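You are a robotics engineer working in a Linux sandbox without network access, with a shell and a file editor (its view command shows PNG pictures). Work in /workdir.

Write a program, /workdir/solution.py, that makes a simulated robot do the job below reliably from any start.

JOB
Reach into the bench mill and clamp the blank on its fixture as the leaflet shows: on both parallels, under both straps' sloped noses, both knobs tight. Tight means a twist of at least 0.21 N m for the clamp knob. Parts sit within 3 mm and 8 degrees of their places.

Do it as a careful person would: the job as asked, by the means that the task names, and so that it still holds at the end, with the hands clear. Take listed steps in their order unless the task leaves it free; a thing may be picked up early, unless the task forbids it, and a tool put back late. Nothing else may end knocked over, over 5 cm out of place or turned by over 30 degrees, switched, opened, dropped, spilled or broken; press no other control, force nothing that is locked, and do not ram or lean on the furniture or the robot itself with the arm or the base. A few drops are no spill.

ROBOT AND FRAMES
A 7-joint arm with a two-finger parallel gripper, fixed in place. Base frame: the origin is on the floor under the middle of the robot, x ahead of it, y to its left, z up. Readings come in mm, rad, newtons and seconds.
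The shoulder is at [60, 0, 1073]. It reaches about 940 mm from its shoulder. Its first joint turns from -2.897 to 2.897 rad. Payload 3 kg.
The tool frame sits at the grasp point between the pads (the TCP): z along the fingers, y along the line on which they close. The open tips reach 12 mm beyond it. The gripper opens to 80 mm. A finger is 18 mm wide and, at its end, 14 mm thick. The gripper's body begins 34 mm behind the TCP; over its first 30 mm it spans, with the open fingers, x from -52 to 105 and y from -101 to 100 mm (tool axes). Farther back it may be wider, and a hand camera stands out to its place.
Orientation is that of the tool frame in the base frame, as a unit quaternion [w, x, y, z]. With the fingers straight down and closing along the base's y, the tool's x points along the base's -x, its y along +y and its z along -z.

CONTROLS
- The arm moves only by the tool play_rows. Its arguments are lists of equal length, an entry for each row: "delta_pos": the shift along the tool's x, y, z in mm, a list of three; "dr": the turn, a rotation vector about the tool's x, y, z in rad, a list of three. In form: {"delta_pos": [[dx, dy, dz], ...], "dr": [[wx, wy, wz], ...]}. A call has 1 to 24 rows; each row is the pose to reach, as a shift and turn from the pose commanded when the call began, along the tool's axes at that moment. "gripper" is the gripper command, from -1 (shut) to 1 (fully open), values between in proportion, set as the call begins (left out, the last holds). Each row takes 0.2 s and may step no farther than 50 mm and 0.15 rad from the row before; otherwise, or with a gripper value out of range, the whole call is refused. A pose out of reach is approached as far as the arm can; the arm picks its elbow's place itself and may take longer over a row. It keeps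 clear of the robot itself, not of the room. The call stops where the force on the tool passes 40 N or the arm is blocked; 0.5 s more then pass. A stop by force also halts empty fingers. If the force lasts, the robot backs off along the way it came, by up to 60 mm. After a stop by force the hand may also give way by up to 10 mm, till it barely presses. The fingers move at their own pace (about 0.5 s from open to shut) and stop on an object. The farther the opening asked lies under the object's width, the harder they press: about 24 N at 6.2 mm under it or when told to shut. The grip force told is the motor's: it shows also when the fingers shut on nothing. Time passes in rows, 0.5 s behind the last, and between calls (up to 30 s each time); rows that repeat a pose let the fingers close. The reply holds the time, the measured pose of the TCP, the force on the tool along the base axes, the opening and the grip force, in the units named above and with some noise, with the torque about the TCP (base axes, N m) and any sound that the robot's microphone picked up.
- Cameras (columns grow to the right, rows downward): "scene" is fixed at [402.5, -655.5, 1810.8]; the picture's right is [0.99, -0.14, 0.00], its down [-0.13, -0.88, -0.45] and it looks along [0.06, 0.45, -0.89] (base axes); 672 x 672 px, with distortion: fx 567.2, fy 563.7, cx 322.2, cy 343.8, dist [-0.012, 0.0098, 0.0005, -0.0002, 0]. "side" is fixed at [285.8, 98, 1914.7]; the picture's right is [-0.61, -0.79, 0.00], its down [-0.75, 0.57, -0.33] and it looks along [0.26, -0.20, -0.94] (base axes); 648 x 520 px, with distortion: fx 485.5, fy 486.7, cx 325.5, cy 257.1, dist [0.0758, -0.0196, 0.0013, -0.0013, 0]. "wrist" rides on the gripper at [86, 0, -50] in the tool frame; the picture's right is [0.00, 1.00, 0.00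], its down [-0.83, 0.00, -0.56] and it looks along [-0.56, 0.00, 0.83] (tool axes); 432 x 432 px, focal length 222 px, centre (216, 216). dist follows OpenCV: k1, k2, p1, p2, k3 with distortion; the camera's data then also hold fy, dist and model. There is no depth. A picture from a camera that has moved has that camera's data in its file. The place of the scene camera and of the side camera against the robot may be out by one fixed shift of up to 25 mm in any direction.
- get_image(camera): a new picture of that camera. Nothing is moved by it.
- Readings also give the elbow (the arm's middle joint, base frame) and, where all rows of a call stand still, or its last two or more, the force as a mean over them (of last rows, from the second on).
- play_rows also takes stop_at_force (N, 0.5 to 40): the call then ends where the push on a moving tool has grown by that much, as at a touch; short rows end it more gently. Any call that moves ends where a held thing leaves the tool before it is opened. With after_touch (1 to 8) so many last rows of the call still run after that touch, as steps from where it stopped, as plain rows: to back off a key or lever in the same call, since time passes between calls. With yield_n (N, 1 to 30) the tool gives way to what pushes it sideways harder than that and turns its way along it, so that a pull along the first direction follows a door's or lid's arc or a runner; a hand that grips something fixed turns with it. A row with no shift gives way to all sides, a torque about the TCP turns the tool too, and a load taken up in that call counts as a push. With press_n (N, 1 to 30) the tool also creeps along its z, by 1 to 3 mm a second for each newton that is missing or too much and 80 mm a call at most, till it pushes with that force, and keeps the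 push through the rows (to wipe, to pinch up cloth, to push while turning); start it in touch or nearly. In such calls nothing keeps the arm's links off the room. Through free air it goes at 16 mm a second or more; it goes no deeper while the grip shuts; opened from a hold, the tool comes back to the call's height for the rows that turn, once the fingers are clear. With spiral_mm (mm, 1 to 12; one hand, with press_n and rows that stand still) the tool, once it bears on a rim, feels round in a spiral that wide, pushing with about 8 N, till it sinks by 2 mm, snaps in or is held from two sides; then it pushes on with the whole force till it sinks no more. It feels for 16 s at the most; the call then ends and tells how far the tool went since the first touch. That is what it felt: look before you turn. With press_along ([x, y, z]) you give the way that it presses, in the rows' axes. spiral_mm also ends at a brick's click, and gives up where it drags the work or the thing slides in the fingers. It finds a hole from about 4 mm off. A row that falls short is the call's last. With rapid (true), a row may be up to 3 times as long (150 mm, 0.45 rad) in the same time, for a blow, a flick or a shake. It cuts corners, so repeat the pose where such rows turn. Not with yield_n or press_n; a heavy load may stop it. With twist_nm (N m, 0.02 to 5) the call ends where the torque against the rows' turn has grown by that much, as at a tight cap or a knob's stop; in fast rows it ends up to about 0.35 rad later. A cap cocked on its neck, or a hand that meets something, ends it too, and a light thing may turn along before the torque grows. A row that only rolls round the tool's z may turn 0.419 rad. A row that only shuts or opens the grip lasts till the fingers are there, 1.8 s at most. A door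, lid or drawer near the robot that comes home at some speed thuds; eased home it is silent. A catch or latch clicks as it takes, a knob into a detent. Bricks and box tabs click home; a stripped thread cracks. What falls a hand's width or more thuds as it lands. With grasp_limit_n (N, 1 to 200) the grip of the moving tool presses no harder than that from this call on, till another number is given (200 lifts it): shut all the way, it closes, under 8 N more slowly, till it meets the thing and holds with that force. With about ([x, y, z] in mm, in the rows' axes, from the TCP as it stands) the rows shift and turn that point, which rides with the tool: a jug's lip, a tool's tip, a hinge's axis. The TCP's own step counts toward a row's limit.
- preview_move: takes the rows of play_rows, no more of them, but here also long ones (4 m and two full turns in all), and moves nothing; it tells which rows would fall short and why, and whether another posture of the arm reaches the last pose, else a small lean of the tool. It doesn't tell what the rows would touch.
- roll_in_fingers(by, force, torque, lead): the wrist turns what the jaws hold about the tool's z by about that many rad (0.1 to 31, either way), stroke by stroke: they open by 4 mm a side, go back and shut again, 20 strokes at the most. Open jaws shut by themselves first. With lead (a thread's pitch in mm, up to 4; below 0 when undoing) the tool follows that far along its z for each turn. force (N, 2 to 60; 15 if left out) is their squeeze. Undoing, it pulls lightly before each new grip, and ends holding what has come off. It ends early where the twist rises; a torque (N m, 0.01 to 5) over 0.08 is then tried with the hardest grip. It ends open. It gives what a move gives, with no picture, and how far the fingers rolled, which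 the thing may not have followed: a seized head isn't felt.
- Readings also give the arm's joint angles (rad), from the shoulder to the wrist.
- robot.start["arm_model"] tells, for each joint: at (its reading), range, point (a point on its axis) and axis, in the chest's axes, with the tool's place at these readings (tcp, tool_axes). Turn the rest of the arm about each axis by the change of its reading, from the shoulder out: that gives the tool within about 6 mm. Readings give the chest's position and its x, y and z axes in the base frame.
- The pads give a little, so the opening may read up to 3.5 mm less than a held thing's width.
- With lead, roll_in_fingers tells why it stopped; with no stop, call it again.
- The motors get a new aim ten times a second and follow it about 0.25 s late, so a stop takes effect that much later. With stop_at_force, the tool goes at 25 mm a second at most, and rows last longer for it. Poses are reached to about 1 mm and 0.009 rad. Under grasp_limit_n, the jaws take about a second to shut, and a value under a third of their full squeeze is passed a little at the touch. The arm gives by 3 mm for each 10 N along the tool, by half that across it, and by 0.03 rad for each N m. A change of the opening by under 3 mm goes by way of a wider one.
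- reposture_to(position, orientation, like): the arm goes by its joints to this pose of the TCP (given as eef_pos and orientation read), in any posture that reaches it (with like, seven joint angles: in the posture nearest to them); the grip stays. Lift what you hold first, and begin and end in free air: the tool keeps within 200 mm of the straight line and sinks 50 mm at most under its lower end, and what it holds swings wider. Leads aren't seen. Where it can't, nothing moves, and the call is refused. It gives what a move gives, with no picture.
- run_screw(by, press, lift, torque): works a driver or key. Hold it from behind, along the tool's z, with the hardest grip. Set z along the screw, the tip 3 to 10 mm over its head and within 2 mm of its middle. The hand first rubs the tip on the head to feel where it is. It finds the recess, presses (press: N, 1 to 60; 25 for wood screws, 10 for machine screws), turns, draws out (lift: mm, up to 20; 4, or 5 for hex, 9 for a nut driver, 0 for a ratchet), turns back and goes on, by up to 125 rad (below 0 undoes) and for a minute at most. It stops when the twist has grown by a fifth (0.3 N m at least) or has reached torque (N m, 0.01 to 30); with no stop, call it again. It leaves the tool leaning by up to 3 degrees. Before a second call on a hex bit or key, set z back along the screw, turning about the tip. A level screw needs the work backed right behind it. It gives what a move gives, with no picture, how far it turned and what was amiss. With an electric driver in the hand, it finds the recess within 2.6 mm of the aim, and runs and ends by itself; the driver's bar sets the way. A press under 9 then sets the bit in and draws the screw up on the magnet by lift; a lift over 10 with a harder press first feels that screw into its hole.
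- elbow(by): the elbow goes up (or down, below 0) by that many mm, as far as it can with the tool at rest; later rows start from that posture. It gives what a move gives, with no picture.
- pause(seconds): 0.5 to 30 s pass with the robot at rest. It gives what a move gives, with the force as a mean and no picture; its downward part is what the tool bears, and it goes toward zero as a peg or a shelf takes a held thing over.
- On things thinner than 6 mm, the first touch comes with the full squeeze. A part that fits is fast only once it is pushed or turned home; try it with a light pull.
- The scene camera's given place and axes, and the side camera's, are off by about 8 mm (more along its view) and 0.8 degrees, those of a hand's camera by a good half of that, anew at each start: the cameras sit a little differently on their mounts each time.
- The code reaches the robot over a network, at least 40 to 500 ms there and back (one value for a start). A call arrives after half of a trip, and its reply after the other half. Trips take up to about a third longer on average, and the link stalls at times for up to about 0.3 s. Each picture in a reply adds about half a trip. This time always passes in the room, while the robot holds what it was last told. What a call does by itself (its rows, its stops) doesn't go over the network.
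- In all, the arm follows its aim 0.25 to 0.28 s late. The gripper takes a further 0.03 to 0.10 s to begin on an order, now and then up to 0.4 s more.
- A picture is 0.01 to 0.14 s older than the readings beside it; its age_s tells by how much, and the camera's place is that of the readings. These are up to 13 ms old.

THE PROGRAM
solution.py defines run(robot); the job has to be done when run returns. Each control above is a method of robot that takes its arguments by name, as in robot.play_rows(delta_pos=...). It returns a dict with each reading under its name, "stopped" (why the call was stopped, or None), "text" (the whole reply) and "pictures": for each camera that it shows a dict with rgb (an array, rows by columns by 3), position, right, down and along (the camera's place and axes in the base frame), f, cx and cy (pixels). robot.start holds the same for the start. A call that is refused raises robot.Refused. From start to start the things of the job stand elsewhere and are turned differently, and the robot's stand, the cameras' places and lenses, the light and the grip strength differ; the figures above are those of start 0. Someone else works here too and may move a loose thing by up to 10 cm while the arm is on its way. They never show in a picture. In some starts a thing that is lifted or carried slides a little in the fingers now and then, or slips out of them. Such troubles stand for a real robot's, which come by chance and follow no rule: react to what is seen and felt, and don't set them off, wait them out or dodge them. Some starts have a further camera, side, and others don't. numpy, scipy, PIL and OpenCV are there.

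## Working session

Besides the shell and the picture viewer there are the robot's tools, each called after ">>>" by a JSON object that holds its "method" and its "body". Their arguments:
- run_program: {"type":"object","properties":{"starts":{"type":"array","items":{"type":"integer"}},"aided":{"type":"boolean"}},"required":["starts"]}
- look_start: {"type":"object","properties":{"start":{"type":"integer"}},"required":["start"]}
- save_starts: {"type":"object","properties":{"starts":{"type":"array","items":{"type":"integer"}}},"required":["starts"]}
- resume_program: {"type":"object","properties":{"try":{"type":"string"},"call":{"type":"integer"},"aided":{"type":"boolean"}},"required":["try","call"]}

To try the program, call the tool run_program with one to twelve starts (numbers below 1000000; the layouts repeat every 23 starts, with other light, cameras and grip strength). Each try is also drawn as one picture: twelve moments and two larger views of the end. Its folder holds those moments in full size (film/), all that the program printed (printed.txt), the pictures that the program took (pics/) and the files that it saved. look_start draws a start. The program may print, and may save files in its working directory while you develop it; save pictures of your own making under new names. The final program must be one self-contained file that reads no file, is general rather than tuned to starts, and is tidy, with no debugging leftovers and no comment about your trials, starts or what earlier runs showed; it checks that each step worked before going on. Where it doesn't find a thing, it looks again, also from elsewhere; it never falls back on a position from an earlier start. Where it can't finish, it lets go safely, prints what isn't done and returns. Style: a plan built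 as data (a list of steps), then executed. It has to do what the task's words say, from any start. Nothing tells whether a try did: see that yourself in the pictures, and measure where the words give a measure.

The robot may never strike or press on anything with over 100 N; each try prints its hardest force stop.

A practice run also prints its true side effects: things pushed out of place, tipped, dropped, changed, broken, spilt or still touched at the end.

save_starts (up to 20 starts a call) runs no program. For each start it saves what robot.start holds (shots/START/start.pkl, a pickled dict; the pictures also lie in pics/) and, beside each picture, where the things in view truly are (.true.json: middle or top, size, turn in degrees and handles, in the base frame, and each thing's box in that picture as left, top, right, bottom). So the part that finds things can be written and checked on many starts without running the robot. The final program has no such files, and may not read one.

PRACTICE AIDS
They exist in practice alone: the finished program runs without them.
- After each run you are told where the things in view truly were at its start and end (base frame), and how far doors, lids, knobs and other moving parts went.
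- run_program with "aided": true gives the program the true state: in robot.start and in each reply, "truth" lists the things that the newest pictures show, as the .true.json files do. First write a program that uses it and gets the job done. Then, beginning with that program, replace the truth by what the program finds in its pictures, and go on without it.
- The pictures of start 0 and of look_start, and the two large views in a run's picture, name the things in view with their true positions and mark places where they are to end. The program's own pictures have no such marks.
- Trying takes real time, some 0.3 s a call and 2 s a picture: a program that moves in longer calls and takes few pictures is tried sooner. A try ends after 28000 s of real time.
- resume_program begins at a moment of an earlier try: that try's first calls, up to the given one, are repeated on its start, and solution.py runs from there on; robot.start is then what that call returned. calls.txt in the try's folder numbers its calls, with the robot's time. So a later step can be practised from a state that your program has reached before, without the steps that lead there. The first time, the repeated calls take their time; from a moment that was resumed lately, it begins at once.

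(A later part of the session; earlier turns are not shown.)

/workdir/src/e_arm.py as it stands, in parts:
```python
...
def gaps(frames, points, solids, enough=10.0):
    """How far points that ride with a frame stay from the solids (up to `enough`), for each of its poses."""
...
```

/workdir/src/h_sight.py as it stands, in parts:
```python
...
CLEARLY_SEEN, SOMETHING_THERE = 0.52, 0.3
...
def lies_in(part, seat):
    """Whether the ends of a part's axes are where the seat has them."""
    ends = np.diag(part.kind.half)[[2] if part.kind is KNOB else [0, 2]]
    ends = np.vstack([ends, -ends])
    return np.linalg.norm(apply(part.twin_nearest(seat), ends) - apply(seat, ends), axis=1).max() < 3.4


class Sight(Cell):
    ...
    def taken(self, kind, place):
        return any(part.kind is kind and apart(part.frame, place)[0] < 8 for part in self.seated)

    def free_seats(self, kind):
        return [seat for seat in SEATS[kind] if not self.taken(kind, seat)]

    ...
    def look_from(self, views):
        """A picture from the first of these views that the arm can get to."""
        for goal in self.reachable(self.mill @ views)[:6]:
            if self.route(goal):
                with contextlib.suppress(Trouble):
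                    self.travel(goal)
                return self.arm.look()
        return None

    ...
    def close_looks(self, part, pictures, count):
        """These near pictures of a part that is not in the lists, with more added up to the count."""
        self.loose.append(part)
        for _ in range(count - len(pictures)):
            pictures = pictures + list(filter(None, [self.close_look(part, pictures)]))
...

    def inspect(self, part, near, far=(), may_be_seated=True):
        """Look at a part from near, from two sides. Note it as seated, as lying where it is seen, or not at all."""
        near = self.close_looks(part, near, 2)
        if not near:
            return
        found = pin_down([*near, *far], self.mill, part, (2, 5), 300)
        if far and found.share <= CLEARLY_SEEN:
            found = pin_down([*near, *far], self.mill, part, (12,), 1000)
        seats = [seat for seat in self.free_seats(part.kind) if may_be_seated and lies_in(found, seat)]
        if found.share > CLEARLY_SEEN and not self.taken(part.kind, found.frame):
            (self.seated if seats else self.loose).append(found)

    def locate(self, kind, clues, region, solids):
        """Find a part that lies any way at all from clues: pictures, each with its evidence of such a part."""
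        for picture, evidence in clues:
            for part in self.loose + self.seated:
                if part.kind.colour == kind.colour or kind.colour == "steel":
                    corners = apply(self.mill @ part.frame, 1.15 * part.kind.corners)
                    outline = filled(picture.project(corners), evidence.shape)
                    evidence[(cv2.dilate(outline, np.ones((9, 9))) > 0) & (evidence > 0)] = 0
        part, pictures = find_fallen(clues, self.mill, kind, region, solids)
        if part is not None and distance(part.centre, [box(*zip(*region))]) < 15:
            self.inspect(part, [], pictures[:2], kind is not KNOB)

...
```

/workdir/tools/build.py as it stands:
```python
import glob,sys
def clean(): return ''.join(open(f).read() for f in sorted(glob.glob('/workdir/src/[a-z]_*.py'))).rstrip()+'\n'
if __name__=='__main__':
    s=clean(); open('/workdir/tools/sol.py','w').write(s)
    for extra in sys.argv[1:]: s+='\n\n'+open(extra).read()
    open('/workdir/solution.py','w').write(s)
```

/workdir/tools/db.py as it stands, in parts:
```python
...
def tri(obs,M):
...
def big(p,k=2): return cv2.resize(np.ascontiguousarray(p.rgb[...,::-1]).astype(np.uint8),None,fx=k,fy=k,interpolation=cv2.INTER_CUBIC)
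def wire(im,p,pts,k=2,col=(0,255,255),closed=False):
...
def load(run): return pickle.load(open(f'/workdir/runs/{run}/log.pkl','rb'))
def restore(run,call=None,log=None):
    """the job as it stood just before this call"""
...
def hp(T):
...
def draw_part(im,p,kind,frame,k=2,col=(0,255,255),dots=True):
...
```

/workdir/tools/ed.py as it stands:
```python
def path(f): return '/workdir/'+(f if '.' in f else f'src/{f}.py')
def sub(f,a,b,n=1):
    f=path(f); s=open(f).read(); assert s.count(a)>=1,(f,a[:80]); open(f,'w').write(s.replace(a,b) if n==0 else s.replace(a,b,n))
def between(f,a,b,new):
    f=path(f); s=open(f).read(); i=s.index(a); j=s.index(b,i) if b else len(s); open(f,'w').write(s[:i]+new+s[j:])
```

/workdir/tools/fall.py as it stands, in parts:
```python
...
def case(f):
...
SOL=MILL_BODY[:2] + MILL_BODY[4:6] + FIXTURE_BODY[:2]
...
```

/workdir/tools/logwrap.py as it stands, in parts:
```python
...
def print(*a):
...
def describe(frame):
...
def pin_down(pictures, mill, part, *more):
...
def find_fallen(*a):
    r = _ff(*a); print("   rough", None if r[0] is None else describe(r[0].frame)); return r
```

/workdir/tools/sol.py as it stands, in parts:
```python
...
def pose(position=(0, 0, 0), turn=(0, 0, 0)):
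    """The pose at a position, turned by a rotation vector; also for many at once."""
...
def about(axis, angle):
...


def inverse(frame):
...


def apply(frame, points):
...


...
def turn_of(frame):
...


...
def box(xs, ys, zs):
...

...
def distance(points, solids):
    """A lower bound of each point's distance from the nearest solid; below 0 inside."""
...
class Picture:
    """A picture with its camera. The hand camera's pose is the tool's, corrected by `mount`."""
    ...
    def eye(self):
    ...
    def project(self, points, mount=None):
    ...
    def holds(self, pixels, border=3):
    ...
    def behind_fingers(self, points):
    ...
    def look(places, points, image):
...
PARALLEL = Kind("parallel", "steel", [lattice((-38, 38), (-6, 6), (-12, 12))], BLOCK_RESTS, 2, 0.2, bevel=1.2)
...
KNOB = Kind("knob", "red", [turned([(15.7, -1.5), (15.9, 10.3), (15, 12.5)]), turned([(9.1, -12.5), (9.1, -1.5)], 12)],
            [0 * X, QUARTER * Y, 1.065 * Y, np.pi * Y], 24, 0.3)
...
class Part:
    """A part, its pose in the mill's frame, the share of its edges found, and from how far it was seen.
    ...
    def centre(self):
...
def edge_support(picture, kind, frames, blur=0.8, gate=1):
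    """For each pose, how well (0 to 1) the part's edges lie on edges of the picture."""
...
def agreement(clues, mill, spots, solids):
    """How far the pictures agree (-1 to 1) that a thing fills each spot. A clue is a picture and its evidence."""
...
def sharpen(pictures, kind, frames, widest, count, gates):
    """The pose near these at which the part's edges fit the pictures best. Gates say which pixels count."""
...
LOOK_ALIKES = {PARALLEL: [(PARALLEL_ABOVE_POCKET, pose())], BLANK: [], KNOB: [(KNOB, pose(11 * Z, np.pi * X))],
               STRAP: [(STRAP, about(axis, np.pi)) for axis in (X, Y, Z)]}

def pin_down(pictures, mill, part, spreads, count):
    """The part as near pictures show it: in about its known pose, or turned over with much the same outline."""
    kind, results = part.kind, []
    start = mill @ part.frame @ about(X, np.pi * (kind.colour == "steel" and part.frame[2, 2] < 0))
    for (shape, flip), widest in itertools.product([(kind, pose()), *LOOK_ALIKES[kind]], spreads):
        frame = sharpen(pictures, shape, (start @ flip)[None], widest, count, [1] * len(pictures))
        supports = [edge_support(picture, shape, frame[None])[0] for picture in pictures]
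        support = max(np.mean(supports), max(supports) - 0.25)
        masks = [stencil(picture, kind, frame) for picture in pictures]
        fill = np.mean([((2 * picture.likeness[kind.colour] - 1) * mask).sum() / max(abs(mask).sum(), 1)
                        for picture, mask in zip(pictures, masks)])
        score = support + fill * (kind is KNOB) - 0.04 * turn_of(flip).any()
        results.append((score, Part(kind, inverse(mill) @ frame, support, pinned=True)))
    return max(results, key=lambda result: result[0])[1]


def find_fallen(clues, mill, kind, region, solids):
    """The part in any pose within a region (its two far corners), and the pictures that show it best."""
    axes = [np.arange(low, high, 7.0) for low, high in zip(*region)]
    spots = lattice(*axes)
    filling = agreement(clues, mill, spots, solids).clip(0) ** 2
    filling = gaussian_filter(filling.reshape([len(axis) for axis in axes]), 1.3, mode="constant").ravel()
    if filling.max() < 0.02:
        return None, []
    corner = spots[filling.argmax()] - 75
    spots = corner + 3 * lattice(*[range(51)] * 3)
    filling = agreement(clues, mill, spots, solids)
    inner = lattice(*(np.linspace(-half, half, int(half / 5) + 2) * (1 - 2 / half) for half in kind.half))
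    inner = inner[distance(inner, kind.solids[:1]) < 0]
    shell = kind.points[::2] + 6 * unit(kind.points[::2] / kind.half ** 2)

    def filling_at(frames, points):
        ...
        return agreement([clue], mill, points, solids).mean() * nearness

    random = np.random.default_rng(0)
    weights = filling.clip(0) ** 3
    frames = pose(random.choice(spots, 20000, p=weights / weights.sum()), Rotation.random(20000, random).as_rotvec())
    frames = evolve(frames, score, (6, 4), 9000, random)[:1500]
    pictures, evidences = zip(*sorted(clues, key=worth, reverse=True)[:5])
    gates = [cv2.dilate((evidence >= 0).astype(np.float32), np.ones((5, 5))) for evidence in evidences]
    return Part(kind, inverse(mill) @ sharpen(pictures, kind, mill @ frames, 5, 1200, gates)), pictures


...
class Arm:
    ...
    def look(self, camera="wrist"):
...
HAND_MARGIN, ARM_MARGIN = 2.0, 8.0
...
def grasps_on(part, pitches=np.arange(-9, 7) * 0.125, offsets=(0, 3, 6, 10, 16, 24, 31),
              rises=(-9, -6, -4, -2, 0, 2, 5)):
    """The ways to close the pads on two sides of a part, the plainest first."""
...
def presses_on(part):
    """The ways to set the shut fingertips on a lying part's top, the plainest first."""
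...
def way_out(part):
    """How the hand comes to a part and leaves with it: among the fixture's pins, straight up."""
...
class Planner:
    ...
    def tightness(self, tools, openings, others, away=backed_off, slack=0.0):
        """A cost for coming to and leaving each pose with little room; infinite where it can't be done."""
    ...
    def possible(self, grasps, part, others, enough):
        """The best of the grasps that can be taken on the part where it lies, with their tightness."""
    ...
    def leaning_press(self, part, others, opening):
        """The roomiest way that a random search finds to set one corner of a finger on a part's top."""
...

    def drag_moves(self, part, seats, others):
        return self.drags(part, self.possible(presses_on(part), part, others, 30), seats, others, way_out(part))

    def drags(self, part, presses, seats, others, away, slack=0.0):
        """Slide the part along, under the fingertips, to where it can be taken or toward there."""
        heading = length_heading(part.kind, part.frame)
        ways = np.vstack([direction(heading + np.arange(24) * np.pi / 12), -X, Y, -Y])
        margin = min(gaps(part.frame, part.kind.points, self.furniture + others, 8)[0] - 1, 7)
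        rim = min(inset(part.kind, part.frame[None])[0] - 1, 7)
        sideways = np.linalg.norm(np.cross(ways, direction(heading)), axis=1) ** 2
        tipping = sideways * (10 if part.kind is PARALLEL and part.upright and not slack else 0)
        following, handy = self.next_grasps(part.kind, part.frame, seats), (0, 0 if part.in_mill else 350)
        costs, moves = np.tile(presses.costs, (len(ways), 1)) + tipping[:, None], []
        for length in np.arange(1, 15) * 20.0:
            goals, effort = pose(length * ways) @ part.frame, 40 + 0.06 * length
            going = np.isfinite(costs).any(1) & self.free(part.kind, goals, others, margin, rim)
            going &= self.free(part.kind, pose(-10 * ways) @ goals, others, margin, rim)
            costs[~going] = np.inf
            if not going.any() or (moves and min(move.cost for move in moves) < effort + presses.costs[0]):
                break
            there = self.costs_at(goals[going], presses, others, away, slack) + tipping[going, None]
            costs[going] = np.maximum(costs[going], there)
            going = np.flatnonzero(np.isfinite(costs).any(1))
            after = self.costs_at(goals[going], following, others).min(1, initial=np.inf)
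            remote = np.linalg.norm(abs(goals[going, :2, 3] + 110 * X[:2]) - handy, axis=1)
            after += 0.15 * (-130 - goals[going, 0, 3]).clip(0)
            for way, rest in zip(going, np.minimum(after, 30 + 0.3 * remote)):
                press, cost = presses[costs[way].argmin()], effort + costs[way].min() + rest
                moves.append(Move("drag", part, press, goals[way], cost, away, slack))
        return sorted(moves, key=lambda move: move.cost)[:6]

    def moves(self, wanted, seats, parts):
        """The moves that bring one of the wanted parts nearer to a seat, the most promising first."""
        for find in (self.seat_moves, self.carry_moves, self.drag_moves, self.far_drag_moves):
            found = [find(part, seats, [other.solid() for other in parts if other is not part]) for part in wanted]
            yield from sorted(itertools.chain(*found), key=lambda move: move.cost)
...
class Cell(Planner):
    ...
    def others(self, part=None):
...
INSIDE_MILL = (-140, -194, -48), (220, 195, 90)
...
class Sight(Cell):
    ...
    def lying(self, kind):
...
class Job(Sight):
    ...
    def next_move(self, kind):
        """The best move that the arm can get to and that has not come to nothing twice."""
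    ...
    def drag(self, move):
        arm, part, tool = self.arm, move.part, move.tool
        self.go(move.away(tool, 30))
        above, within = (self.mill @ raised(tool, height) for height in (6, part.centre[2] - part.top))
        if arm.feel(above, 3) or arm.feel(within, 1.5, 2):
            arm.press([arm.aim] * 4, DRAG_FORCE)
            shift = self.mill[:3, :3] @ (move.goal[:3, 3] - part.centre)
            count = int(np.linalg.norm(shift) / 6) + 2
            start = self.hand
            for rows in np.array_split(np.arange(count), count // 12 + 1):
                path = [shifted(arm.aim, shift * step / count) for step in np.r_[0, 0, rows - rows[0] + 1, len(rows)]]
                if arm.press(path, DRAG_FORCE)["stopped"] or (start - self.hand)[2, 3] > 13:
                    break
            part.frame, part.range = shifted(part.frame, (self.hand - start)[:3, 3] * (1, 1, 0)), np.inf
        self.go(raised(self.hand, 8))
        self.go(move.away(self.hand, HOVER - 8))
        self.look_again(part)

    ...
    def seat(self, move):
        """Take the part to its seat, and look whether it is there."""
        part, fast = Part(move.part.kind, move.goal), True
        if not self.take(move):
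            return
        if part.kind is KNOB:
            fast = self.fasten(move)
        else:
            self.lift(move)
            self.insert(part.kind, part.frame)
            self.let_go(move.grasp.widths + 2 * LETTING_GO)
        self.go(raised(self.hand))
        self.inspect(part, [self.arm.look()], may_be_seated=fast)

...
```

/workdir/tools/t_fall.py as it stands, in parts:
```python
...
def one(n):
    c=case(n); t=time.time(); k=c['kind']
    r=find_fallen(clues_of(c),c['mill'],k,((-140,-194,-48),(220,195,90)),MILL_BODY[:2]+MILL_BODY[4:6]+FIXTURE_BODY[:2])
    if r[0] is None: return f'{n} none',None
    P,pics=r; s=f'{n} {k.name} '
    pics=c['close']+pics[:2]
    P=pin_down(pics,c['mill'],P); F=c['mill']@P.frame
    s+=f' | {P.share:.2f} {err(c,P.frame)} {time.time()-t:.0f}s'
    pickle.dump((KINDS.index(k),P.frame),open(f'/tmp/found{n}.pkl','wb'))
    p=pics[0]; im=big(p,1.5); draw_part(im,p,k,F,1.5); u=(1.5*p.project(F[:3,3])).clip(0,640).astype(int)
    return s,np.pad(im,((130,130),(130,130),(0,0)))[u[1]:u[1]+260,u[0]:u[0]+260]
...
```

```bash
cd /workdir && cat > /tmp/e.py <<'EOF'
from ed import *
sub('i_job','count // 12 + 1','count // 8 + 1')
sub('i_job','(start - self.hand)[2, 3] > 13','(start - self.hand)[2, 3] > 6')
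EOF
PYTHONPATH=$PYTHONPATH:tools python3 /tmp/e.py && python3 tools/build.py tools/logwrap.py; ls /tmp/fall | wc -l; ls /tmp/fall | tr '\n' ' '; cat > /tmp/t8.py <<'EOF'
from fall import *
def whole(p,M,part):
    return p.holds(p.project(apply(M@part.frame,1.3*part.kind.corners))).all() and not p.behind_fingers(apply(M@part.frame,part.kind.corners)).any()
for f in ALL[int(sys.argv[1])::2]:
    M,kind,clues,near,T=case(f)
    if T is None or len(near)<1: print(f[10:-4],'skip'); continue
    part,pics=find_fallen(clues,M,kind,INSIDE_MILL,SOL)
    if part is None: print(f[10:-4],'none'); continue
    a=pin_down([*near,*pics[:2]],M,part,(2,5),300)
    far=sorted([p for p,_ in clues if whole(p,M,part)],key=lambda p:np.linalg.norm(p.eye()-apply(M,part.centre)))[:3]
    pp=near+far
    t=time.time(); random=np.random.default_rng(0); N=20000
    frames=M@pose(part.centre+random.uniform(-25,25,(N,3)),Rotation.random(N,random).as_rotvec())
    fr=sharpen(pp,kind,frames,9,3000,[1]*len(pp))
    b=pin_down(pp,M,Part(kind,inverse(M)@fr),(2,5),300)
    s=np.mean([edge_support(p,kind,(M@a.frame)[None])[0] for p in pp])
    e=lambda p:round(float(np.linalg.norm(p.centre-T)),1)
    print(f[10:-4],kind.name,'rough',e(part),'first',e(a),round(a.share,2),f'({s:.2f})','global',e(b),round(b.share,2),len(pp),f'{time.time()-t:.0f}s',flush=True)
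EOF
cd tools && export OMP_NUM_THREADS=1; (PYTHONPATH=$PYTHONPATH:. timeout 570 python3 /tmp/t8.py 0 > /tmp/o0.txt 2>&1 &  PYTHONPATH=$PYTHONPATH:. timeout 570 python3 /tmp/t8.py 1 > /tmp/o1.txt 2>&1; wait); cat /tmp/o0.txt /tmp/o1.txt
```

```text
24
020_start63_24.pkl 021_start76_13.pkl 021_start85_15.pkl 027_start92_14.pkl 027_start92_87.pkl 027_start92_95.pkl 029_start102_21.pkl 029_start106_128.pkl 029_start106_136.pkl 029_start106_144.pkl 030_start109_33.pkl 031_start115_27.pkl 032_start134_38.pkl 035_start147_14.pkl 035_start147_8.pkl 036_start152_16.pkl 037_start1000_106.pkl 037_start1000_119.pkl 037_start1000_77.pkl 038_start1006_24.pkl 044_start178_12.pkl 044_start179_48.pkl 044_start179_55.pkl 044_start179_61.pkl 020_start63_24 skip
021_start85_15 parallel rough 4.5 first 5.1 0.63 (0.58) global 5.1 0.65 5 14s
027_start92_87 parallel rough 3.4 first 0.9 0.62 (0.61) global 0.9 0.61 5 14s
029_start102_21 parallel rough 4.4 first 3.1 0.62 (0.57) global 0.6 0.66 5 14s
029_start106_136 knob rough 17.2 first 8.7 0.72 (0.70) global 8.7 0.7 5 12s
030_start109_33 skip
032_start134_38 skip
035_start147_8 parallel rough 4.7 first 6.3 0.58 (0.46) global 2.2 0.6 5 13s
037_start1000_106 parallel rough 21.9 first 19.6 0.46 (0.47) global 13.7 0.51 5 15s
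037_start1000_77 parallel rough 10.7 first 9.9 0.41 (0.45) global 0.2 0.62 5 14s
044_start178_12 parallel rough 2.0 first 1.9 0.66 (0.64) global 0.7 0.67 5 15s
044_start179_55 parallel rough 13.5 first 14.3 0.36 (0.36) global 0.9 0.56 5 15s
021_start76_13 parallel rough 3.1 first 2.3 0.7 (0.67) global 4.2 0.68 5 13s
027_start92_14 parallel rough 0.6 first 0.5 0.65 (0.64) global 0.5 0.63 5 13s
027_start92_95 parallel rough 0.7 first 0.6 0.67 (0.67) global 0.6 0.68 5 14s
029_start106_128 knob rough 6.0 first 4.1 0.66 (0.63) global 3.3 0.63 5 12s
029_start106_144 knob rough 10.9 first 0.3 0.75 (0.70) global 0.4 0.71 5 11s
031_start115_27 parallel rough 0.5 first 0.4 0.65 (0.66) global 0.3 0.66 5 13s
035_start147_14 parallel rough 3.8 first 2.9 0.59 (0.58) global 1.8 0.58 5 14s
036_start152_16 parallel rough 2.5 first 1.0 0.69 (0.70) global 0.7 0.69 5 14s
037_start1000_119 parallel rough 15.8 first 15.9 0.42 (0.34) global 0.8 0.63 5 15s
038_start1006_24 skip
044_start179_48 parallel rough 23.1 first 30.1 0.39 (0.28) global 0.9 0.55 5 15s
044_start179_61 parallel rough 19.1 first 24.6 0.36 (0.27) global 0.9 0.56 5 15s
```

```bash
cd /workdir && cat > /tmp/e.py <<'EOF'
from ed import *
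sub('d_stray','''def pin_down(pictures, mill, part, spreads, count):
    """The part as near pictures show it: in about its known pose, or turned over with much the same outline."""
    kind, results = part.kind, []
    start = mill @ part.frame @ about(X, np.pi * (kind.colour == "steel" and part.frame[2, 2] < 0))
    for (shape, flip), widest in itertools.product([(kind, pose()), *LOOK_ALIKES[kind]], spreads):
        frame = sharpen(pictures, shape, (start @ flip)[None], widest, count, [1] * len(pictures))
''','''def turned_anyhow(pictures, mill, part):
    """The part near its supposed place, in whatever turn fits the pictures' edges best."""
    random = np.random.default_rng(0)
    frames = pose(part.centre + random.uniform(-25, 25, (20000, 3)), Rotation.random(20000, random).as_rotvec())
    return Part(part.kind, inverse(mill) @ sharpen(pictures, part.kind, mill @ frames, 9, 3000, [1] * len(pictures)))


def pin_down(pictures, mill, *guesses):
    """A part as near pictures show it: about as one of the guesses, or turned over with much the same outline."""
    kind, results = guesses[0].kind, []
    for guess, (shape, flip), widest in itertools.product(guesses, [(kind, pose()), *LOOK_ALIKES[kind]], (2, 5)):
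        start = mill @ guess.frame @ about(X, np.pi * (kind.colour == "steel" and guess.frame[2, 2] < 0))
        frame = sharpen(pictures, shape, (start @ flip)[None], widest, 300, [1] * len(pictures))
''')
sub('d_stray','''    """The part in any pose within a region (its two far corners), and the pictures that show it best."""''','''    """The part, roughly, in any pose within a region (its two far corners); None if the clues show none."""''')
sub('d_stray','return None, []','return None')
sub('d_stray','mill @ frames, 5, 1200, gates)), pictures','mill @ frames, 5, 1200, gates))')
between('h_sight','    def inspect(','    def locate(','''    def note_part(self, found, may_be_seated):
        """Note a part as seated, as lying where it is seen, or, if it is not seen clearly, not at all."""
        seats = [seat for seat in self.free_seats(found.kind) if may_be_seated and lies_in(found, seat)]
        if found.share > CLEARLY_SEEN and not self.taken(found.kind, found.frame):
            (self.seated if seats else self.loose).append(found)

    def inspect(self, part, may_be_seated):
        """Look at a part that was just let go, from here and from another side."""
        self.note_part(pin_down(self.close_looks(part, [self.arm.look()], 2), self.mill, part), may_be_seated)

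    def inspect_fallen(self, part, pictures):
        """Look at a roughly known part from two sides; add the nearest of the pictures that hold all of it."""
        frame, corners = self.mill @ part.frame, part.kind.corners
        whole = [picture for picture in pictures if picture.holds(picture.project(apply(frame, 1.3 * corners))).all()
                 and not picture.behind_fingers(apply(frame, corners)).any()]
        whole.sort(key=lambda picture: np.linalg.norm(picture.eye() - frame[:3, 3]))
        pictures = self.close_looks(part, [], 2) + whole[:3]
        if pictures:
            found = pin_down(pictures, self.mill, part, turned_anyhow(pictures, self.mill, part))
            self.note_part(found, part.kind is not KNOB)

''')
sub('h_sight','part, pictures = find_fallen(','part = find_fallen(')
sub('h_sight','self.inspect(part, [], pictures[:2], kind is not KNOB)','self.inspect_fallen(part, [picture for picture, _ in clues])')
sub('i_job','self.inspect(part, [self.arm.look()], may_be_seated=fast)','self.inspect(part, may_be_seated=fast)')
EOF
PYTHONPATH=$PYTHONPATH:tools python3 /tmp/e.py && sed -i 's/None if r\[0\] is None else describe(r\[0\].frame)/None if r is None else describe(r.frame)/' tools/logwrap.py && python3 tools/build.py tools/logwrap.py; sed -n '/def note_part/,/def search_mill/p' src/h_sight.py | head -60; cat > /tmp/t8.py <<'EOF'
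from fall import *
def whole(p,M,part):
    return p.holds(p.project(apply(M@part.frame,1.3*part.kind.corners))).all() and not p.behind_fingers(apply(M@part.frame,part.kind.corners)).any()
rng=np.random.default_rng(int(sys.argv[1]))
for f in ALL[int(sys.argv[1])::2]:
    M,kind,clues,near,T=case(f)
    if T is None or len(near)<1: continue
    for k in range(200):
        c=T+rng.uniform(-1,1,3)*(110,110,10); part=Part(kind,pose(c,rng.normal(size=3)))
        if np.linalg.norm(c-T)>80 and distance(c,[box(*zip(*INSIDE_MILL))])<0 and distance(c,SOL)>0 and all(p.holds(p.project(apply(M,c[None]))).all() for p in near): break
    else: print('no place'); continue
    far=sorted([p for p,_ in clues if whole(p,M,part)],key=lambda p:np.linalg.norm(p.eye()-apply(M,part.centre)))[:3]
    pp=near+far
    b=pin_down(pp,M,part,turned_anyhow(pp,M,part)); a=pin_down(pp,M,part)
    print(f[10:-4],kind.name,c.round(),'local',round(a.share,2),'global',round(b.share,2),b.centre.round(),'dist to true',round(float(np.linalg.norm(b.centre-T))),len(pp),flush=True)
EOF
cd tools && export OMP_NUM_THREADS=1; (PYTHONPATH=$PYTHONPATH:. timeout 570 python3 /tmp/t8.py 0 > /tmp/o0.txt 2>&1 &  PYTHONPATH=$PYTHONPATH:. timeout 570 python3 /tmp/t8.py 1 > /tmp/o1.txt 2>&1; wait); cat /tmp/o0.txt /tmp/o1.txt
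```

```text
    def note_part(self, found, may_be_seated):
        """Note a part as seated, as lying where it is seen, or, if it is not seen clearly, not at all."""
        seats = [seat for seat in self.free_seats(found.kind) if may_be_seated and lies_in(found, seat)]
        if found.share > CLEARLY_SEEN and not self.taken(found.kind, found.frame):
            (self.seated if seats else self.loose).append(found)

    def inspect(self, part, may_be_seated):
        """Look at a part that was just let go, from here and from another side."""
        self.note_part(pin_down(self.close_looks(part, [self.arm.look()], 2), self.mill, part), may_be_seated)

    def inspect_fallen(self, part, pictures):
        """Look at a roughly known part from two sides; add the nearest of the pictures that hold all of it."""
        frame, corners = self.mill @ part.frame, part.kind.corners
        whole = [picture for picture in pictures if picture.holds(picture.project(apply(frame, 1.3 * corners))).all()
                 and not picture.behind_fingers(apply(frame, corners)).any()]
        whole.sort(key=lambda picture: np.linalg.norm(picture.eye() - frame[:3, 3]))
        pictures = self.close_looks(part, [], 2) + whole[:3]
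        if pictures:
            found = pin_down(pictures, self.mill, part, turned_anyhow(pictures, self.mill, part))
            self.note_part(found, part.kind is not KNOB)

    def locate(self, kind, clues, region, solids):
        """Find a part that lies any way at all from clues: pictures, each with its evidence of such a part."""
        for picture, evidence in clues:
            for part in self.loose + self.seated:
                if part.kind.colour == kind.colour or kind.colour == "steel":
                    corners = apply(self.mill @ part.frame, 1.15 * part.kind.corners)
                    outline = filled(picture.project(corners), evidence.shape)
                    evidence[(cv2.dilate(outline, np.ones((9, 9))) > 0) & (evidence > 0)] = 0
        part = find_fallen(clues, self.mill, kind, region, solids)
        if part is not None and distance(part.centre, [box(*zip(*region))]) < 15:
            self.inspect_fallen(part, [picture for picture, _ in clues])

    def search_mill(self, kind):
021_start85_15 parallel [-113.   22.  -30.] local 0.21 global 0.42 [-92.  48. -22.] dist to true 71 5
027_start92_87 parallel [86. 89. 24.] local 0.19 global 0.46 [ 83.  54. -30.] dist to true 118 5
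029_start102_21 parallel [73. 47. 18.] local 0.27 global 0.46 [ 75.  65. -18.] dist to true 123 5
029_start106_136 knob [ 121. -113.   -2.] local 0.17 global 0.57 [ 94. -95. -36.] dist to true 80 5
035_start147_8 parallel [ 13. -68.  11.] local 0.29 global 0.43 [ -3. -90.   9.] dist to true 108 5
037_start1000_106 parallel [ 86. -40. -14.] local 0.33 global 0.46 [ 67. -19.  -6.] dist to true 119 5
037_start1000_77 parallel [ 83.  11. -17.] local 0.37 global 0.43 [69. 11. -9.] dist to true 136 5
044_start178_12 parallel [-110.   45.   14.] local 0.34 global 0.37 [-116.   47.   -6.] dist to true 119 5
044_start179_55 parallel [-91.  91. -22.] local 0.32 global 0.5 [-68. 110. -19.] dist to true 77 5
021_start76_13 parallel [-14. 100.   3.] local 0.28 global 0.57 [  9. 122.  11.] dist to true 124 5
027_start92_14 parallel [-84.  17.  32.] local 0.37 global 0.53 [-68.   8. -17.] dist to true 90 5
027_start92_95 parallel [ 73. 107.  12.] local 0.28 global 0.45 [ 82. 115. -28.] dist to true 130 5
029_start106_128 knob [ -45. -116.    3.] local 0.28 global 0.46 [ -21. -135.  -14.] dist to true 62 5
029_start106_144 knob [103. -99.   4.] local 0.24 global 0.24 [ 102. -101.    3.] dist to true 79 5
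031_start115_27 parallel [-126.   29.   12.] local 0.29 global 0.36 [-113.   47.   -5.] dist to true 109 5
035_start147_14 parallel [89. 52.  8.] local 0.33 global 0.48 [ 79.  46. -25.] dist to true 89 5
036_start152_16 parallel [-113.   84.    3.] local 0.27 global 0.44 [-92.  48. -21.] dist to true 89 5
037_start1000_119 parallel [  84. -112.  -22.] local 0.22 global 0.41 [ 78. -84. -25.] dist to true 88 5
044_start179_48 parallel [-111.   80.  -26.] local 0.28 global 0.4 [-94.  77. -12.] dist to true 99 5
044_start179_61 parallel [-87.  71. -28.] local 0.28 global 0.54 [-68. 112. -20.] dist to true 75 5
```

```bash
cd /workdir && cat > /tmp/t8.py <<'EOF'
from fall import *
def whole(p,M,part):
    return p.holds(p.project(apply(M@part.frame,1.3*part.kind.corners))).all() and not p.behind_fingers(apply(M@part.frame,part.kind.corners)).any()
rng=np.random.default_rng(int(sys.argv[1]))
for f in ALL[int(sys.argv[1])::2]:
    M,kind,clues,near,T=case(f)
    if T is None or len(near)<1: continue
    ag=lambda p:round(float(agreement(clues,M,apply(p.frame,0.7*kind.points),SOL).mean()),2)
    def go(part):
        far=sorted([p for p,_ in clues if whole(p,M,part)],key=lambda p:np.linalg.norm(p.eye()-apply(M,part.centre)))[:3]
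        return turned_anyhow(near+far,M,part)
    r=find_fallen(clues,M,kind,INSIDE_MILL,SOL); g=go(r)
    for k in range(200):
        c=T+rng.uniform(-1,1,3)*(110,110,10); part=Part(kind,pose(c,rng.normal(size=3)))
        if np.linalg.norm(c-T)>80 and distance(c,[box(*zip(*INSIDE_MILL))])<0 and distance(c,SOL)>0 and all(p.holds(p.project(apply(M,c[None]))).all() for p in near): break
    e=lambda p:round(float(np.linalg.norm(p.centre-T)),1)
    print(f[10:-4],kind.name,'rough',e(r),ag(r),'global',e(g),ag(g),'phantom',ag(go(part)),flush=True)
EOF
cd tools && export OMP_NUM_THREADS=1; (PYTHONPATH=$PYTHONPATH:. timeout 570 python3 /tmp/t8.py 0 > /tmp/o0.txt 2>&1 &  PYTHONPATH=$PYTHONPATH:. timeout 570 python3 /tmp/t8.py 1 > /tmp/o1.txt 2>&1; wait); cat /tmp/o0.txt /tmp/o1.txt
```

```text
021_start85_15 parallel rough 4.5 0.42 global 5.0 0.66 phantom -0.84
027_start92_87 parallel rough 3.4 0.53 global 0.5 0.57 phantom -0.46
029_start102_21 parallel rough 4.4 -0.08 global 0.6 0.31 phantom -0.68
029_start106_136 knob rough 17.2 0.78 global 8.7 0.78 phantom -0.3
035_start147_8 parallel rough 4.7 0.68 global 2.8 0.75 phantom -0.91
037_start1000_106 parallel rough 21.9 0.58 global 13.5 0.43 phantom -0.88
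037_start1000_77 parallel rough 10.7 0.47 global 0.1 0.26 phantom -0.88
044_start178_12 parallel rough 2.0 0.75 global 0.6 0.7 phantom -0.9
044_start179_55 parallel rough 13.5 0.38 global 0.9 0.43 phantom -0.93
021_start76_13 parallel rough 3.1 0.23 global 3.3 0.24 phantom -0.87
027_start92_14 parallel rough 0.6 0.61 global 0.4 0.61 phantom -0.89
027_start92_95 parallel rough 0.7 0.6 global 0.4 0.6 phantom -0.47
029_start106_128 knob rough 6.0 0.78 global 5.5 0.78 phantom -0.9
029_start106_144 knob rough 10.9 0.73 global 10.9 0.72 phantom -0.4
031_start115_27 parallel rough 0.5 0.26 global 0.8 0.23 phantom -0.89
035_start147_14 parallel rough 3.8 0.76 global 1.9 0.76 phantom -0.61
036_start152_16 parallel rough 2.5 0.25 global 0.7 0.38 phantom -0.89
037_start1000_119 parallel rough 15.8 0.52 global 0.9 0.18 phantom -0.64
044_start179_48 parallel rough 23.1 0.46 global 1.0 0.44 phantom -0.89
044_start179_61 parallel rough 19.1 0.58 global 0.8 0.44 phantom -0.8
```

```bash
cd /workdir && cat > /tmp/e.py <<'EOF'
from ed import *
between('h_sight','    def inspect_fallen(','    def locate(','''    def inspect_fallen(self, part, clues, solids):
        """Look at a roughly known part from two sides; add the nearest of the clues' pictures that hold all of it."""
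        frame, corners = self.mill @ part.frame, part.kind.corners
        whole = [picture for picture, _ in clues if picture.holds(picture.project(apply(frame, 1.3 * corners))).all()
                 and not picture.behind_fingers(apply(frame, corners)).any()]
        whole.sort(key=lambda picture: np.linalg.norm(picture.eye() - frame[:3, 3]))
        pictures = self.close_looks(part, [], 2) + whole[:3]
        if pictures:
            other = turned_anyhow(pictures, self.mill, part)
            backed = agreement(clues, self.mill, apply(other.frame, 0.7 * part.kind.points), solids).mean() > 0
            guesses = [part, other] if backed else [part]
            self.note_part(pin_down(pictures, self.mill, *guesses), part.kind is not KNOB)

''')
sub('h_sight','self.inspect_fallen(part, [picture for picture, _ in clues])','self.inspect_fallen(part, clues, solids)')
EOF
PYTHONPATH=$PYTHONPATH:tools python3 /tmp/e.py && python3 tools/build.py tools/logwrap.py; grep -n -E '.{121,}' src/*.py; cat > /tmp/t6.py <<'EOF'
from db import *
import time
j=restore('044_start179'); c=pickle.load(open('/tmp/case179.pkl','rb')); print(c.keys())
T=c['true']; print(describe(T))
j.loose=[p for p in j.loose]; print([(p.kind.name,p.centre.round()) for p in j.loose],[(p.kind.name,p.centre.round()) for p in j.seated])
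j.loose.append(Part(PARALLEL,T,0.56,pinned=True))
t=time.time(); m=j.next_move(PARALLEL); print(time.time()-t)
if m: print(m.way,describe(m.part.frame),describe(m.goal),hp(m.tool),m.cost,m.slack)
EOF
cd tools && export OMP_NUM_THREADS=1 && PYTHONPATH=$PYTHONPATH:. timeout 500 python3 /tmp/t6.py
```

```text
dict_keys(['M', 'first', 'sets', 'true', 'seated'])
[-110.5  172.7  -26.5] [  3.3 -99.1 104.1]
[('blank', array([-28., 372., -89.])), ('strap', array([   3., -510.,  -93.])), ('strap', array([ 157., -301.,  -93.])), ('knob', array([-152., -310.,  -87.])), ('knob', array([  22., -251.,  -87.]))] [('parallel', array([17., -1.,  4.]))]
8.960150003433228
```

```bash
cd /workdir && sed -n 60,96p src/e_arm.py; cat > /tmp/t6.py <<'EOF'
from db import *
import time
j=restore('044_start179'); c=pickle.load(open('/tmp/case179.pkl','rb'))
T=c['true']; print(T.round(2)); print(apply(T,PARALLEL.corners).round())
p=Part(PARALLEL,T,0.56,pinned=True); j.loose.append(p); others=j.others(p)
print('mill',j.mill[:3,3],np.degrees(turn_of(j.mill)))
print('possible',len(j.possible(grasps_on(p),p,others,12)),'presses',len(j.possible(presses_on(p),p,others,30)))
for o in (0,80):
    g,room=j.leaning_press(p,others,o); print(o,room,hp((p.frame@g.holds)[0]))
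    print(j.tightness(p.frame@g.holds,o,others,raised,max(HAND_MARGIN+0.3-room,0)))
    print(len(j.drags(p,g,j.free_seats(PARALLEL),others,raised,max(HAND_MARGIN+0.3-room,0))))
print('gap',gaps(p.frame,PARALLEL.points,j.furniture+others,8))
M,kind,clues,near,_=None,None,None,None,None
cc=pickle.load(open('/tmp/fall/044_start179_55.pkl','rb')); ims=[]
for a in cc['near']:
    pic=Picture(*a); im=np.clip(big(pic).astype(float)*1.8,0,255).astype(np.uint8); draw_part(im,pic,PARALLEL,j.mill@T); ims.append(im)
cv2.imwrite('/workdir/view/m.png',cv2.resize(np.hstack(ims),None,fx=.7,fy=.7))
EOF
cd tools && export OMP_NUM_THREADS=1 && PYTHONPATH=$PYTHONPATH:. timeout 500 python3 /tmp/t6.py
```

```text
    def track(self, posture, path):
        """The postures of an arm that follows a path of the tool with the least motion of its joints."""
        found = []
        for goal in path:
            (error,), (rates,) = self.misses(posture[None], goal[None])
            step = np.linalg.pinv(rates.T) @ error
            free = (posture + step > self.limits[:, 0]) & (posture + step < self.limits[:, 1])
            posture = posture + np.linalg.pinv(rates.T * free, 0.01) @ error
            found.append(posture)
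        return np.array(found)


HAND_BODY = np.vstack([box_points((-21, 21), (-101, 101), (-36, -36), 7),
                       box_points((-23, 23), (-102, 102), (-46, -58), 16),
                       box_points((-31, 31), (-103, 103), (-70, -105), 25),
                       box_points((-30, 30), (-100, 100), (-125, -165), 40),
                       box_points((-52, -32), (-26, 26), (-46, -104), 13),
                       apply(CAMERA_IN_TOOL, box_points((-14, 14), (-12, 12), (-24, -6), 7)),
                       np.linspace((35, 0, -85), (78, 0, -58), 6)])
FINGER = np.vstack([box_points((-9, 9), (0, 14), (-8, 12), 5), box_points((-10, 10), (7, 26), (-36, -20), 8)])
BENCH_TOP = box((-220, 450), (-760, 760), (BENCH - 30, BENCH))
MILL_BODY = [box((-150, 400), (-210, 210), (BENCH, -50)),
             box((-150, -134), (-210, 210), (BENCH, -20)),
             box((180, 400), (-200, 200), (-60, 372)),
             solid(extruded([(185, 372), (240, 810), (400, 810), (400, 372)], (-213, 213))),
             *both_sides(extruded([(-135, -60), (-135, -20), (190, 372), (400, 372), (400, -60)], (194, 210)),
                         bevels=lattice([-0.544], (-0.707, 0.707), [0.451])),
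             *both_sides(extruded([(103, 240), (123, 240), (195, 565), (220, 565)], (175, 195)))]
FIXTURE_BODY = [box((-80, 80), (-150, 150), (-60, -16)),
                box((-55, 55), (-115, 115), (-20, 0)),
                *both_sides(lattice((-4, 4), (STUD_Y - 4, STUD_Y + 4), (0, STUD_TOP))),
                *both_sides(lattice((-17, 17), (78, 95), (0, 47))),
                *both_sides(lattice((-4, 4), (41, 49), (0, 28))),
                *both_sides(lattice((25, 33), (24, 32), (0, 28))),
                *both_sides(lattice((-33, -25), (24, 32), (0, 28)))]
BACK_OF_BENCH = solid(np.vstack([lattice((330, 600), [-210], (BENCH, 100)), lattice((240, 600), [-760], (BENCH, 100))]))
[[  -0.81   -0.46   -0.38 -110.5 ]
 [   0.4     0.05   -0.92  172.67]
 [   0.44   -0.89    0.14  -26.55]
 [   0.      0.      0.      1.  ]]
[[ -73.  168.  -40.]
 [ -82.  146.  -36.]
 [ -78.  169.  -50.]
 [ -87.  147.  -47.]
 [-134.  198.   -6.]
 [-143.  177.   -3.]
 [-139.  199.  -17.]
 [-148.  177.  -14.]]
mill [620.01 199.82 840.22] [0.   0.   0.07]
possible 0 presses 30
0 3.940847815344725 [-92. 165.  -8.] h90 p0.29 r-0.32
[0.]
0
80 3.9408478154706046 [-136.  201.   -9.] h43 p0.48 r0.02
[0.]
0
gap [-1.1]
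```

View /workdir/view/m.png

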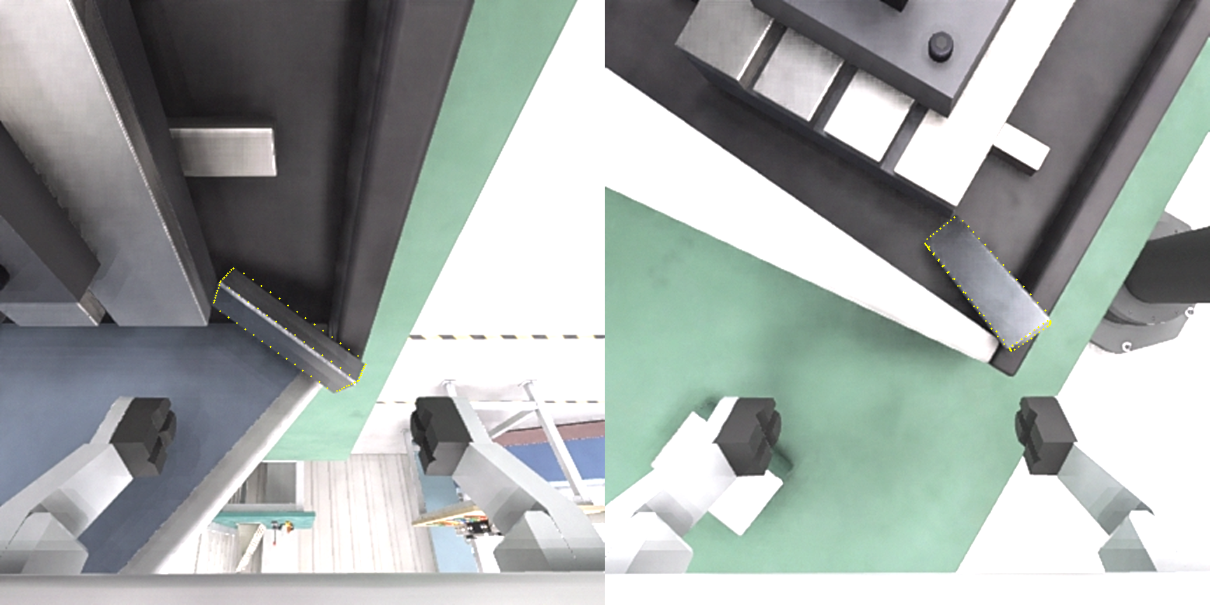

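```bash
cd /workdir && cat > /tmp/e.py <<'EOF'
from ed import *
sub('f_plan','''    def drag_moves(self, part, seats, others):
        return self.drags(part, self.possible(presses_on(part), part, others, 30), seats, others, way_out(part))

    def drags(self, part, presses, seats, others, away, slack=0.0):
        """Slide the part along, under the fingertips, to where it can be taken or toward there."""
''','''    def drag_moves(self, part, seats, others, give=0.0):
        presses = self.possible(presses_on(part), part, others, 30)
        return self.drags(part, presses, seats, others, way_out(part), give=give)

    def wedged_drag_moves(self, part, seats, others):
        """Draw out a part that has no straight way out and must turn aside as it goes."""
        return self.drag_moves(part, seats, others, give=10)

    def drags(self, part, presses, seats, others, away, slack=0.0, give=0.0):
        """Slide the part along, under the fingertips, to where it can be taken or toward there."""
''')
sub('f_plan','''self.furniture + others, 8)[0] - 1, 7)
''','''self.furniture + others, 8)[0] - 1, 7) - give
''')
sub('f_plan','self.drag_moves, self.far_drag_moves):','self.drag_moves, self.far_drag_moves, self.wedged_drag_moves):')
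EOF
PYTHONPATH=$PYTHONPATH:tools python3 /tmp/e.py && python3 tools/build.py tools/logwrap.py; grep -n -E '.{121,}' src/*.py; cat > /tmp/t6.py <<'EOF'
from db import *
import time
j=restore('044_start179'); c=pickle.load(open('/tmp/case179.pkl','rb'))
T=c['true']
j.loose.append(Part(PARALLEL,T,0.56,pinned=True))
for m in j.moves(j.lying(PARALLEL),j.free_seats(PARALLEL),j.loose+j.seated): print(m.way,describe(m.part.frame),describe(m.goal),hp(m.tool),m.cost,m.slack)
EOF
cd tools && export OMP_NUM_THREADS=1 && PYTHONPATH=$PYTHONPATH:. timeout 500 python3 /tmp/t6.py
```

```text
drag [-110.5  172.7  -26.5] [  3.3 -99.1 104.1] [-110.5   -7.3  -26.5] [  3.3 -99.1 104.1] [-107.  173.   12.] h180 p-0.38 r0.00 85.49773703696263 0.0
drag [-110.5  172.7  -26.5] [  3.3 -99.1 104.1] [-110.5   12.7  -26.5] [  3.3 -99.1 104.1] [-107.  173.   12.] h180 p-0.38 r0.00 85.719120016429 0.0
drag [-110.5  172.7  -26.5] [  3.3 -99.1 104.1] [-110.5   32.7  -26.5] [  3.3 -99.1 104.1] [-107.  173.   12.] h-0 p0.38 r-0.00 90.48320823040018 0.0
drag [-110.5  172.7  -26.5] [  3.3 -99.1 104.1] [-141.9   15.8  -26.5] [  3.3 -99.1 104.1] [-107.  172.   12.] h165 p-0.38 r-0.00 92.55701266968956 0.0
drag [-110.5  172.7  -26.5] [  3.3 -99.1 104.1] [-110.5  -27.3  -26.5] [  3.3 -99.1 104.1] [-107.  173.   12.] h180 p-0.38 r0.00 92.87420969596718 0.0
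drag [-110.5  172.7  -26.5] [  3.3 -99.1 104.1] [-145.8   -3.8  -26.5] [  3.3 -99.1 104.1] [-107.  172.   12.] h165 p-0.38 r-0.00 94.04020153538912 0.0
```

```bash
cd /workdir && cat > /tmp/t6.py <<'EOF'
from db import *
j=restore('044_start179')
cc=pickle.load(open('/tmp/fall/044_start179_55.pkl','rb')); ims=[]
A,B=[Picture(*a) for a in cc['near']]
k=1.4
print(tri([(A,np.array((275,128))/k),(B,np.array((1032-605,172))/k)],j.mill),tri([(A,np.array((275,175))/k),(B,np.array((1048-605,155))/k)],j.mill))
print(tri([(A,np.array((275,175))/k),(B,np.array((1032-605,172))/k)],j.mill),tri([(A,np.array((275,128))/k),(B,np.array((1048-605,155))/k)],j.mill))
ps=[Picture(*b) for a,b in cc['far']]
for p in [ps[0],ps[7],ps[8],A]:
    im=np.clip(big(p).astype(float)*1.5,0,255).astype(np.uint8)
    for s in (1,-1): wire(im,p,apply(j.mill,[(-80,41*s,-16),(-112,41*s,-16),(-112,55*s,-16),(-80,55*s,-16)]),closed=True)
    ims.append(im)
cv2.imwrite('/workdir/view/m.png',cv2.resize(np.vstack([np.hstack(ims[:2]),np.hstack(ims[2:])]),None,fx=.65,fy=.65))
EOF
cd tools && export OMP_NUM_THREADS=1 && PYTHONPATH=$PYTHONPATH:. timeout 500 python3 /tmp/t6.py
```

```text
[-109.38   92.69  -58.3 ] [-109.5    95.12  -32.31]
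[-108.35  101.31  -43.43] [-110.49   87.09  -44.58]
```

View /workdir/view/m.png

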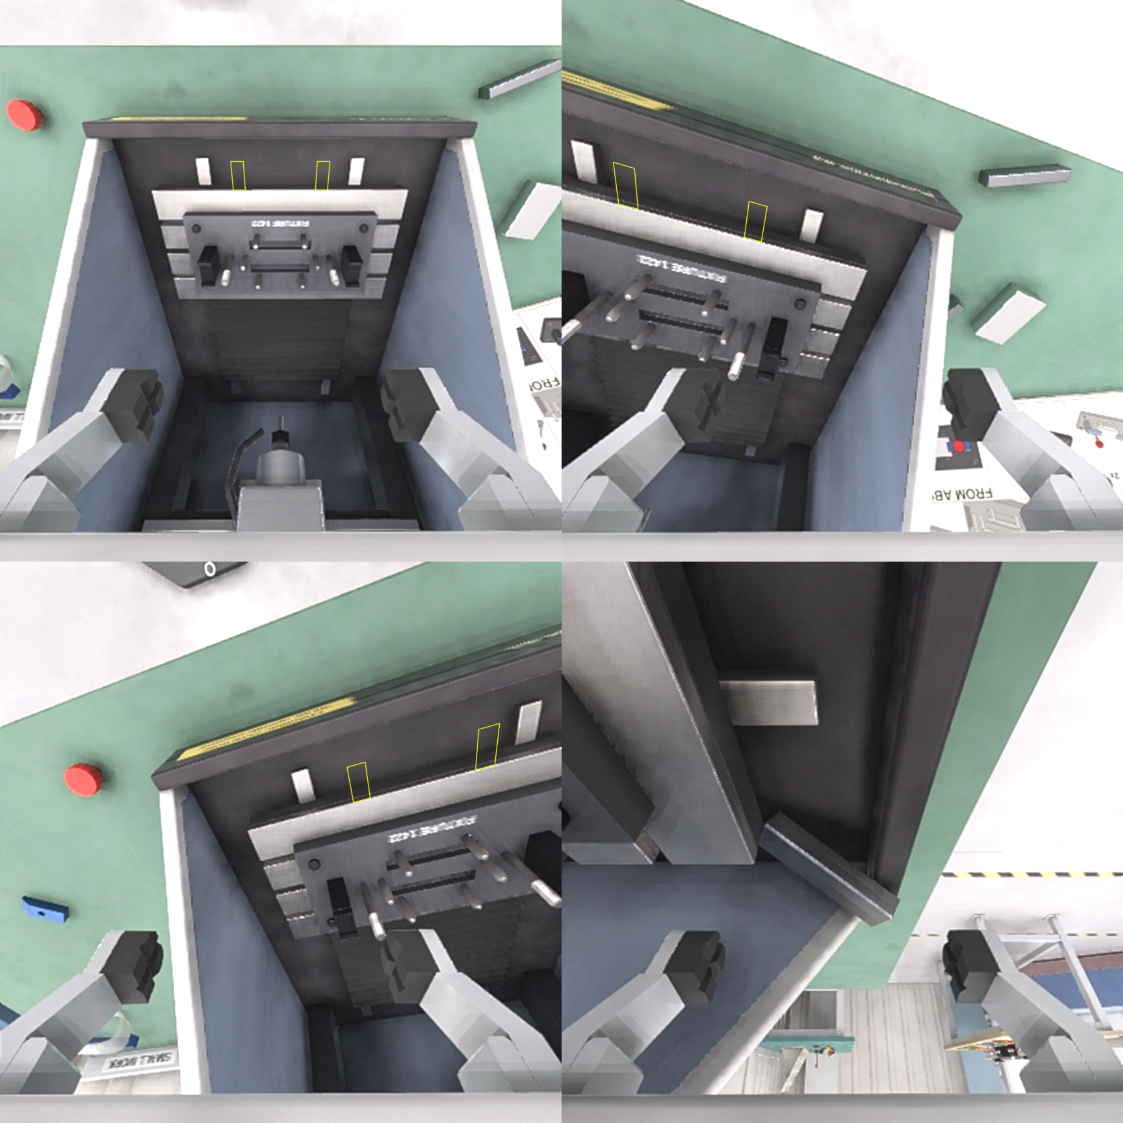

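>>> {"method": "run_program", "body": {"starts": [179,181], "aided": true}}

```text
start 179: the program ran to its end; ended at 1065 s after 434 calls; force stops 0; side effects: none; picture: runs/045_start179/film.png
truly, at the start (base frame, mm): short blank middle [593.0, 572.0, 751.0], turned -9.0 degrees; short parallel middle [625.0, 484.0, 752.0], turned -23.0 degrees; clamp strap middle [624.0, -310.0, 747.0], turned 50.0 degrees; short parallel middle [433.0, 479.0, 752.0], turned 112.0 degrees; clamp strap middle [778.0, -101.0, 747.0], turned 54.0 degrees; clamp knob middle [642.0, -51.0, 752.0], turned -87.0 degrees; clamp knob middle [469.0, -111.0, 752.0], turned -2.0 degrees
truly, at the end (base frame, mm): short blank middle [620.0, 201.0, 868.0], turned 89.0 degrees; short parallel middle [603.0, 201.0, 845.0], turned -90.0 degrees; clamp strap middle [620.0, 262.0, 886.0], turned 90.0 degrees; short parallel middle [637.0, 201.0, 845.0], turned 91.0 degrees; clamp strap middle [620.0, 138.0, 886.0], turned -90.0 degrees; clamp knob middle [620.0, 262.0, 905.0], turned -174.0 degrees; clamp knob middle [620.0, 138.0, 905.0], turned -175.0 degrees
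done: the hand clear

start 181: the program ran to its end; ended at 1566 s after 742 calls; force stops 0; side effects: none; picture: runs/045_start181/film.png
truly, at the start (base frame, mm): short blank middle [416.0, 662.0, 751.0], turned -21.0 degrees; short parallel middle [453.0, 535.0, 752.0], turned -4.0 degrees; clamp strap middle [566.0, -65.0, 747.0], turned 48.0 degrees; short parallel middle [400.0, 318.0, 752.0], turned 69.0 degrees; clamp strap middle [649.0, -117.0, 747.0], turned 33.0 degrees; clamp knob middle [638.0, -212.0, 752.0], turned -37.0 degrees; clamp knob middle [474.0, 18.0, 752.0], turned 43.0 degrees
truly, at the end (base frame, mm): short blank middle [570.0, 250.0, 868.0], turned -90.0 degrees; short parallel middle [553.0, 250.0, 845.0], turned -90.0 degrees; clamp strap middle [570.0, 189.0, 886.0], turned -90.0 degrees; short parallel middle [587.0, 251.0, 845.0], turned -90.0 degrees; clamp strap middle [570.0, 313.0, 886.0], turned 90.0 degrees; clamp knob middle [570.0, 312.0, 905.0], turned 143.0 degrees; clamp knob middle [570.0, 188.0, 905.0], turned -82.0 degrees
done: the hand clear
```

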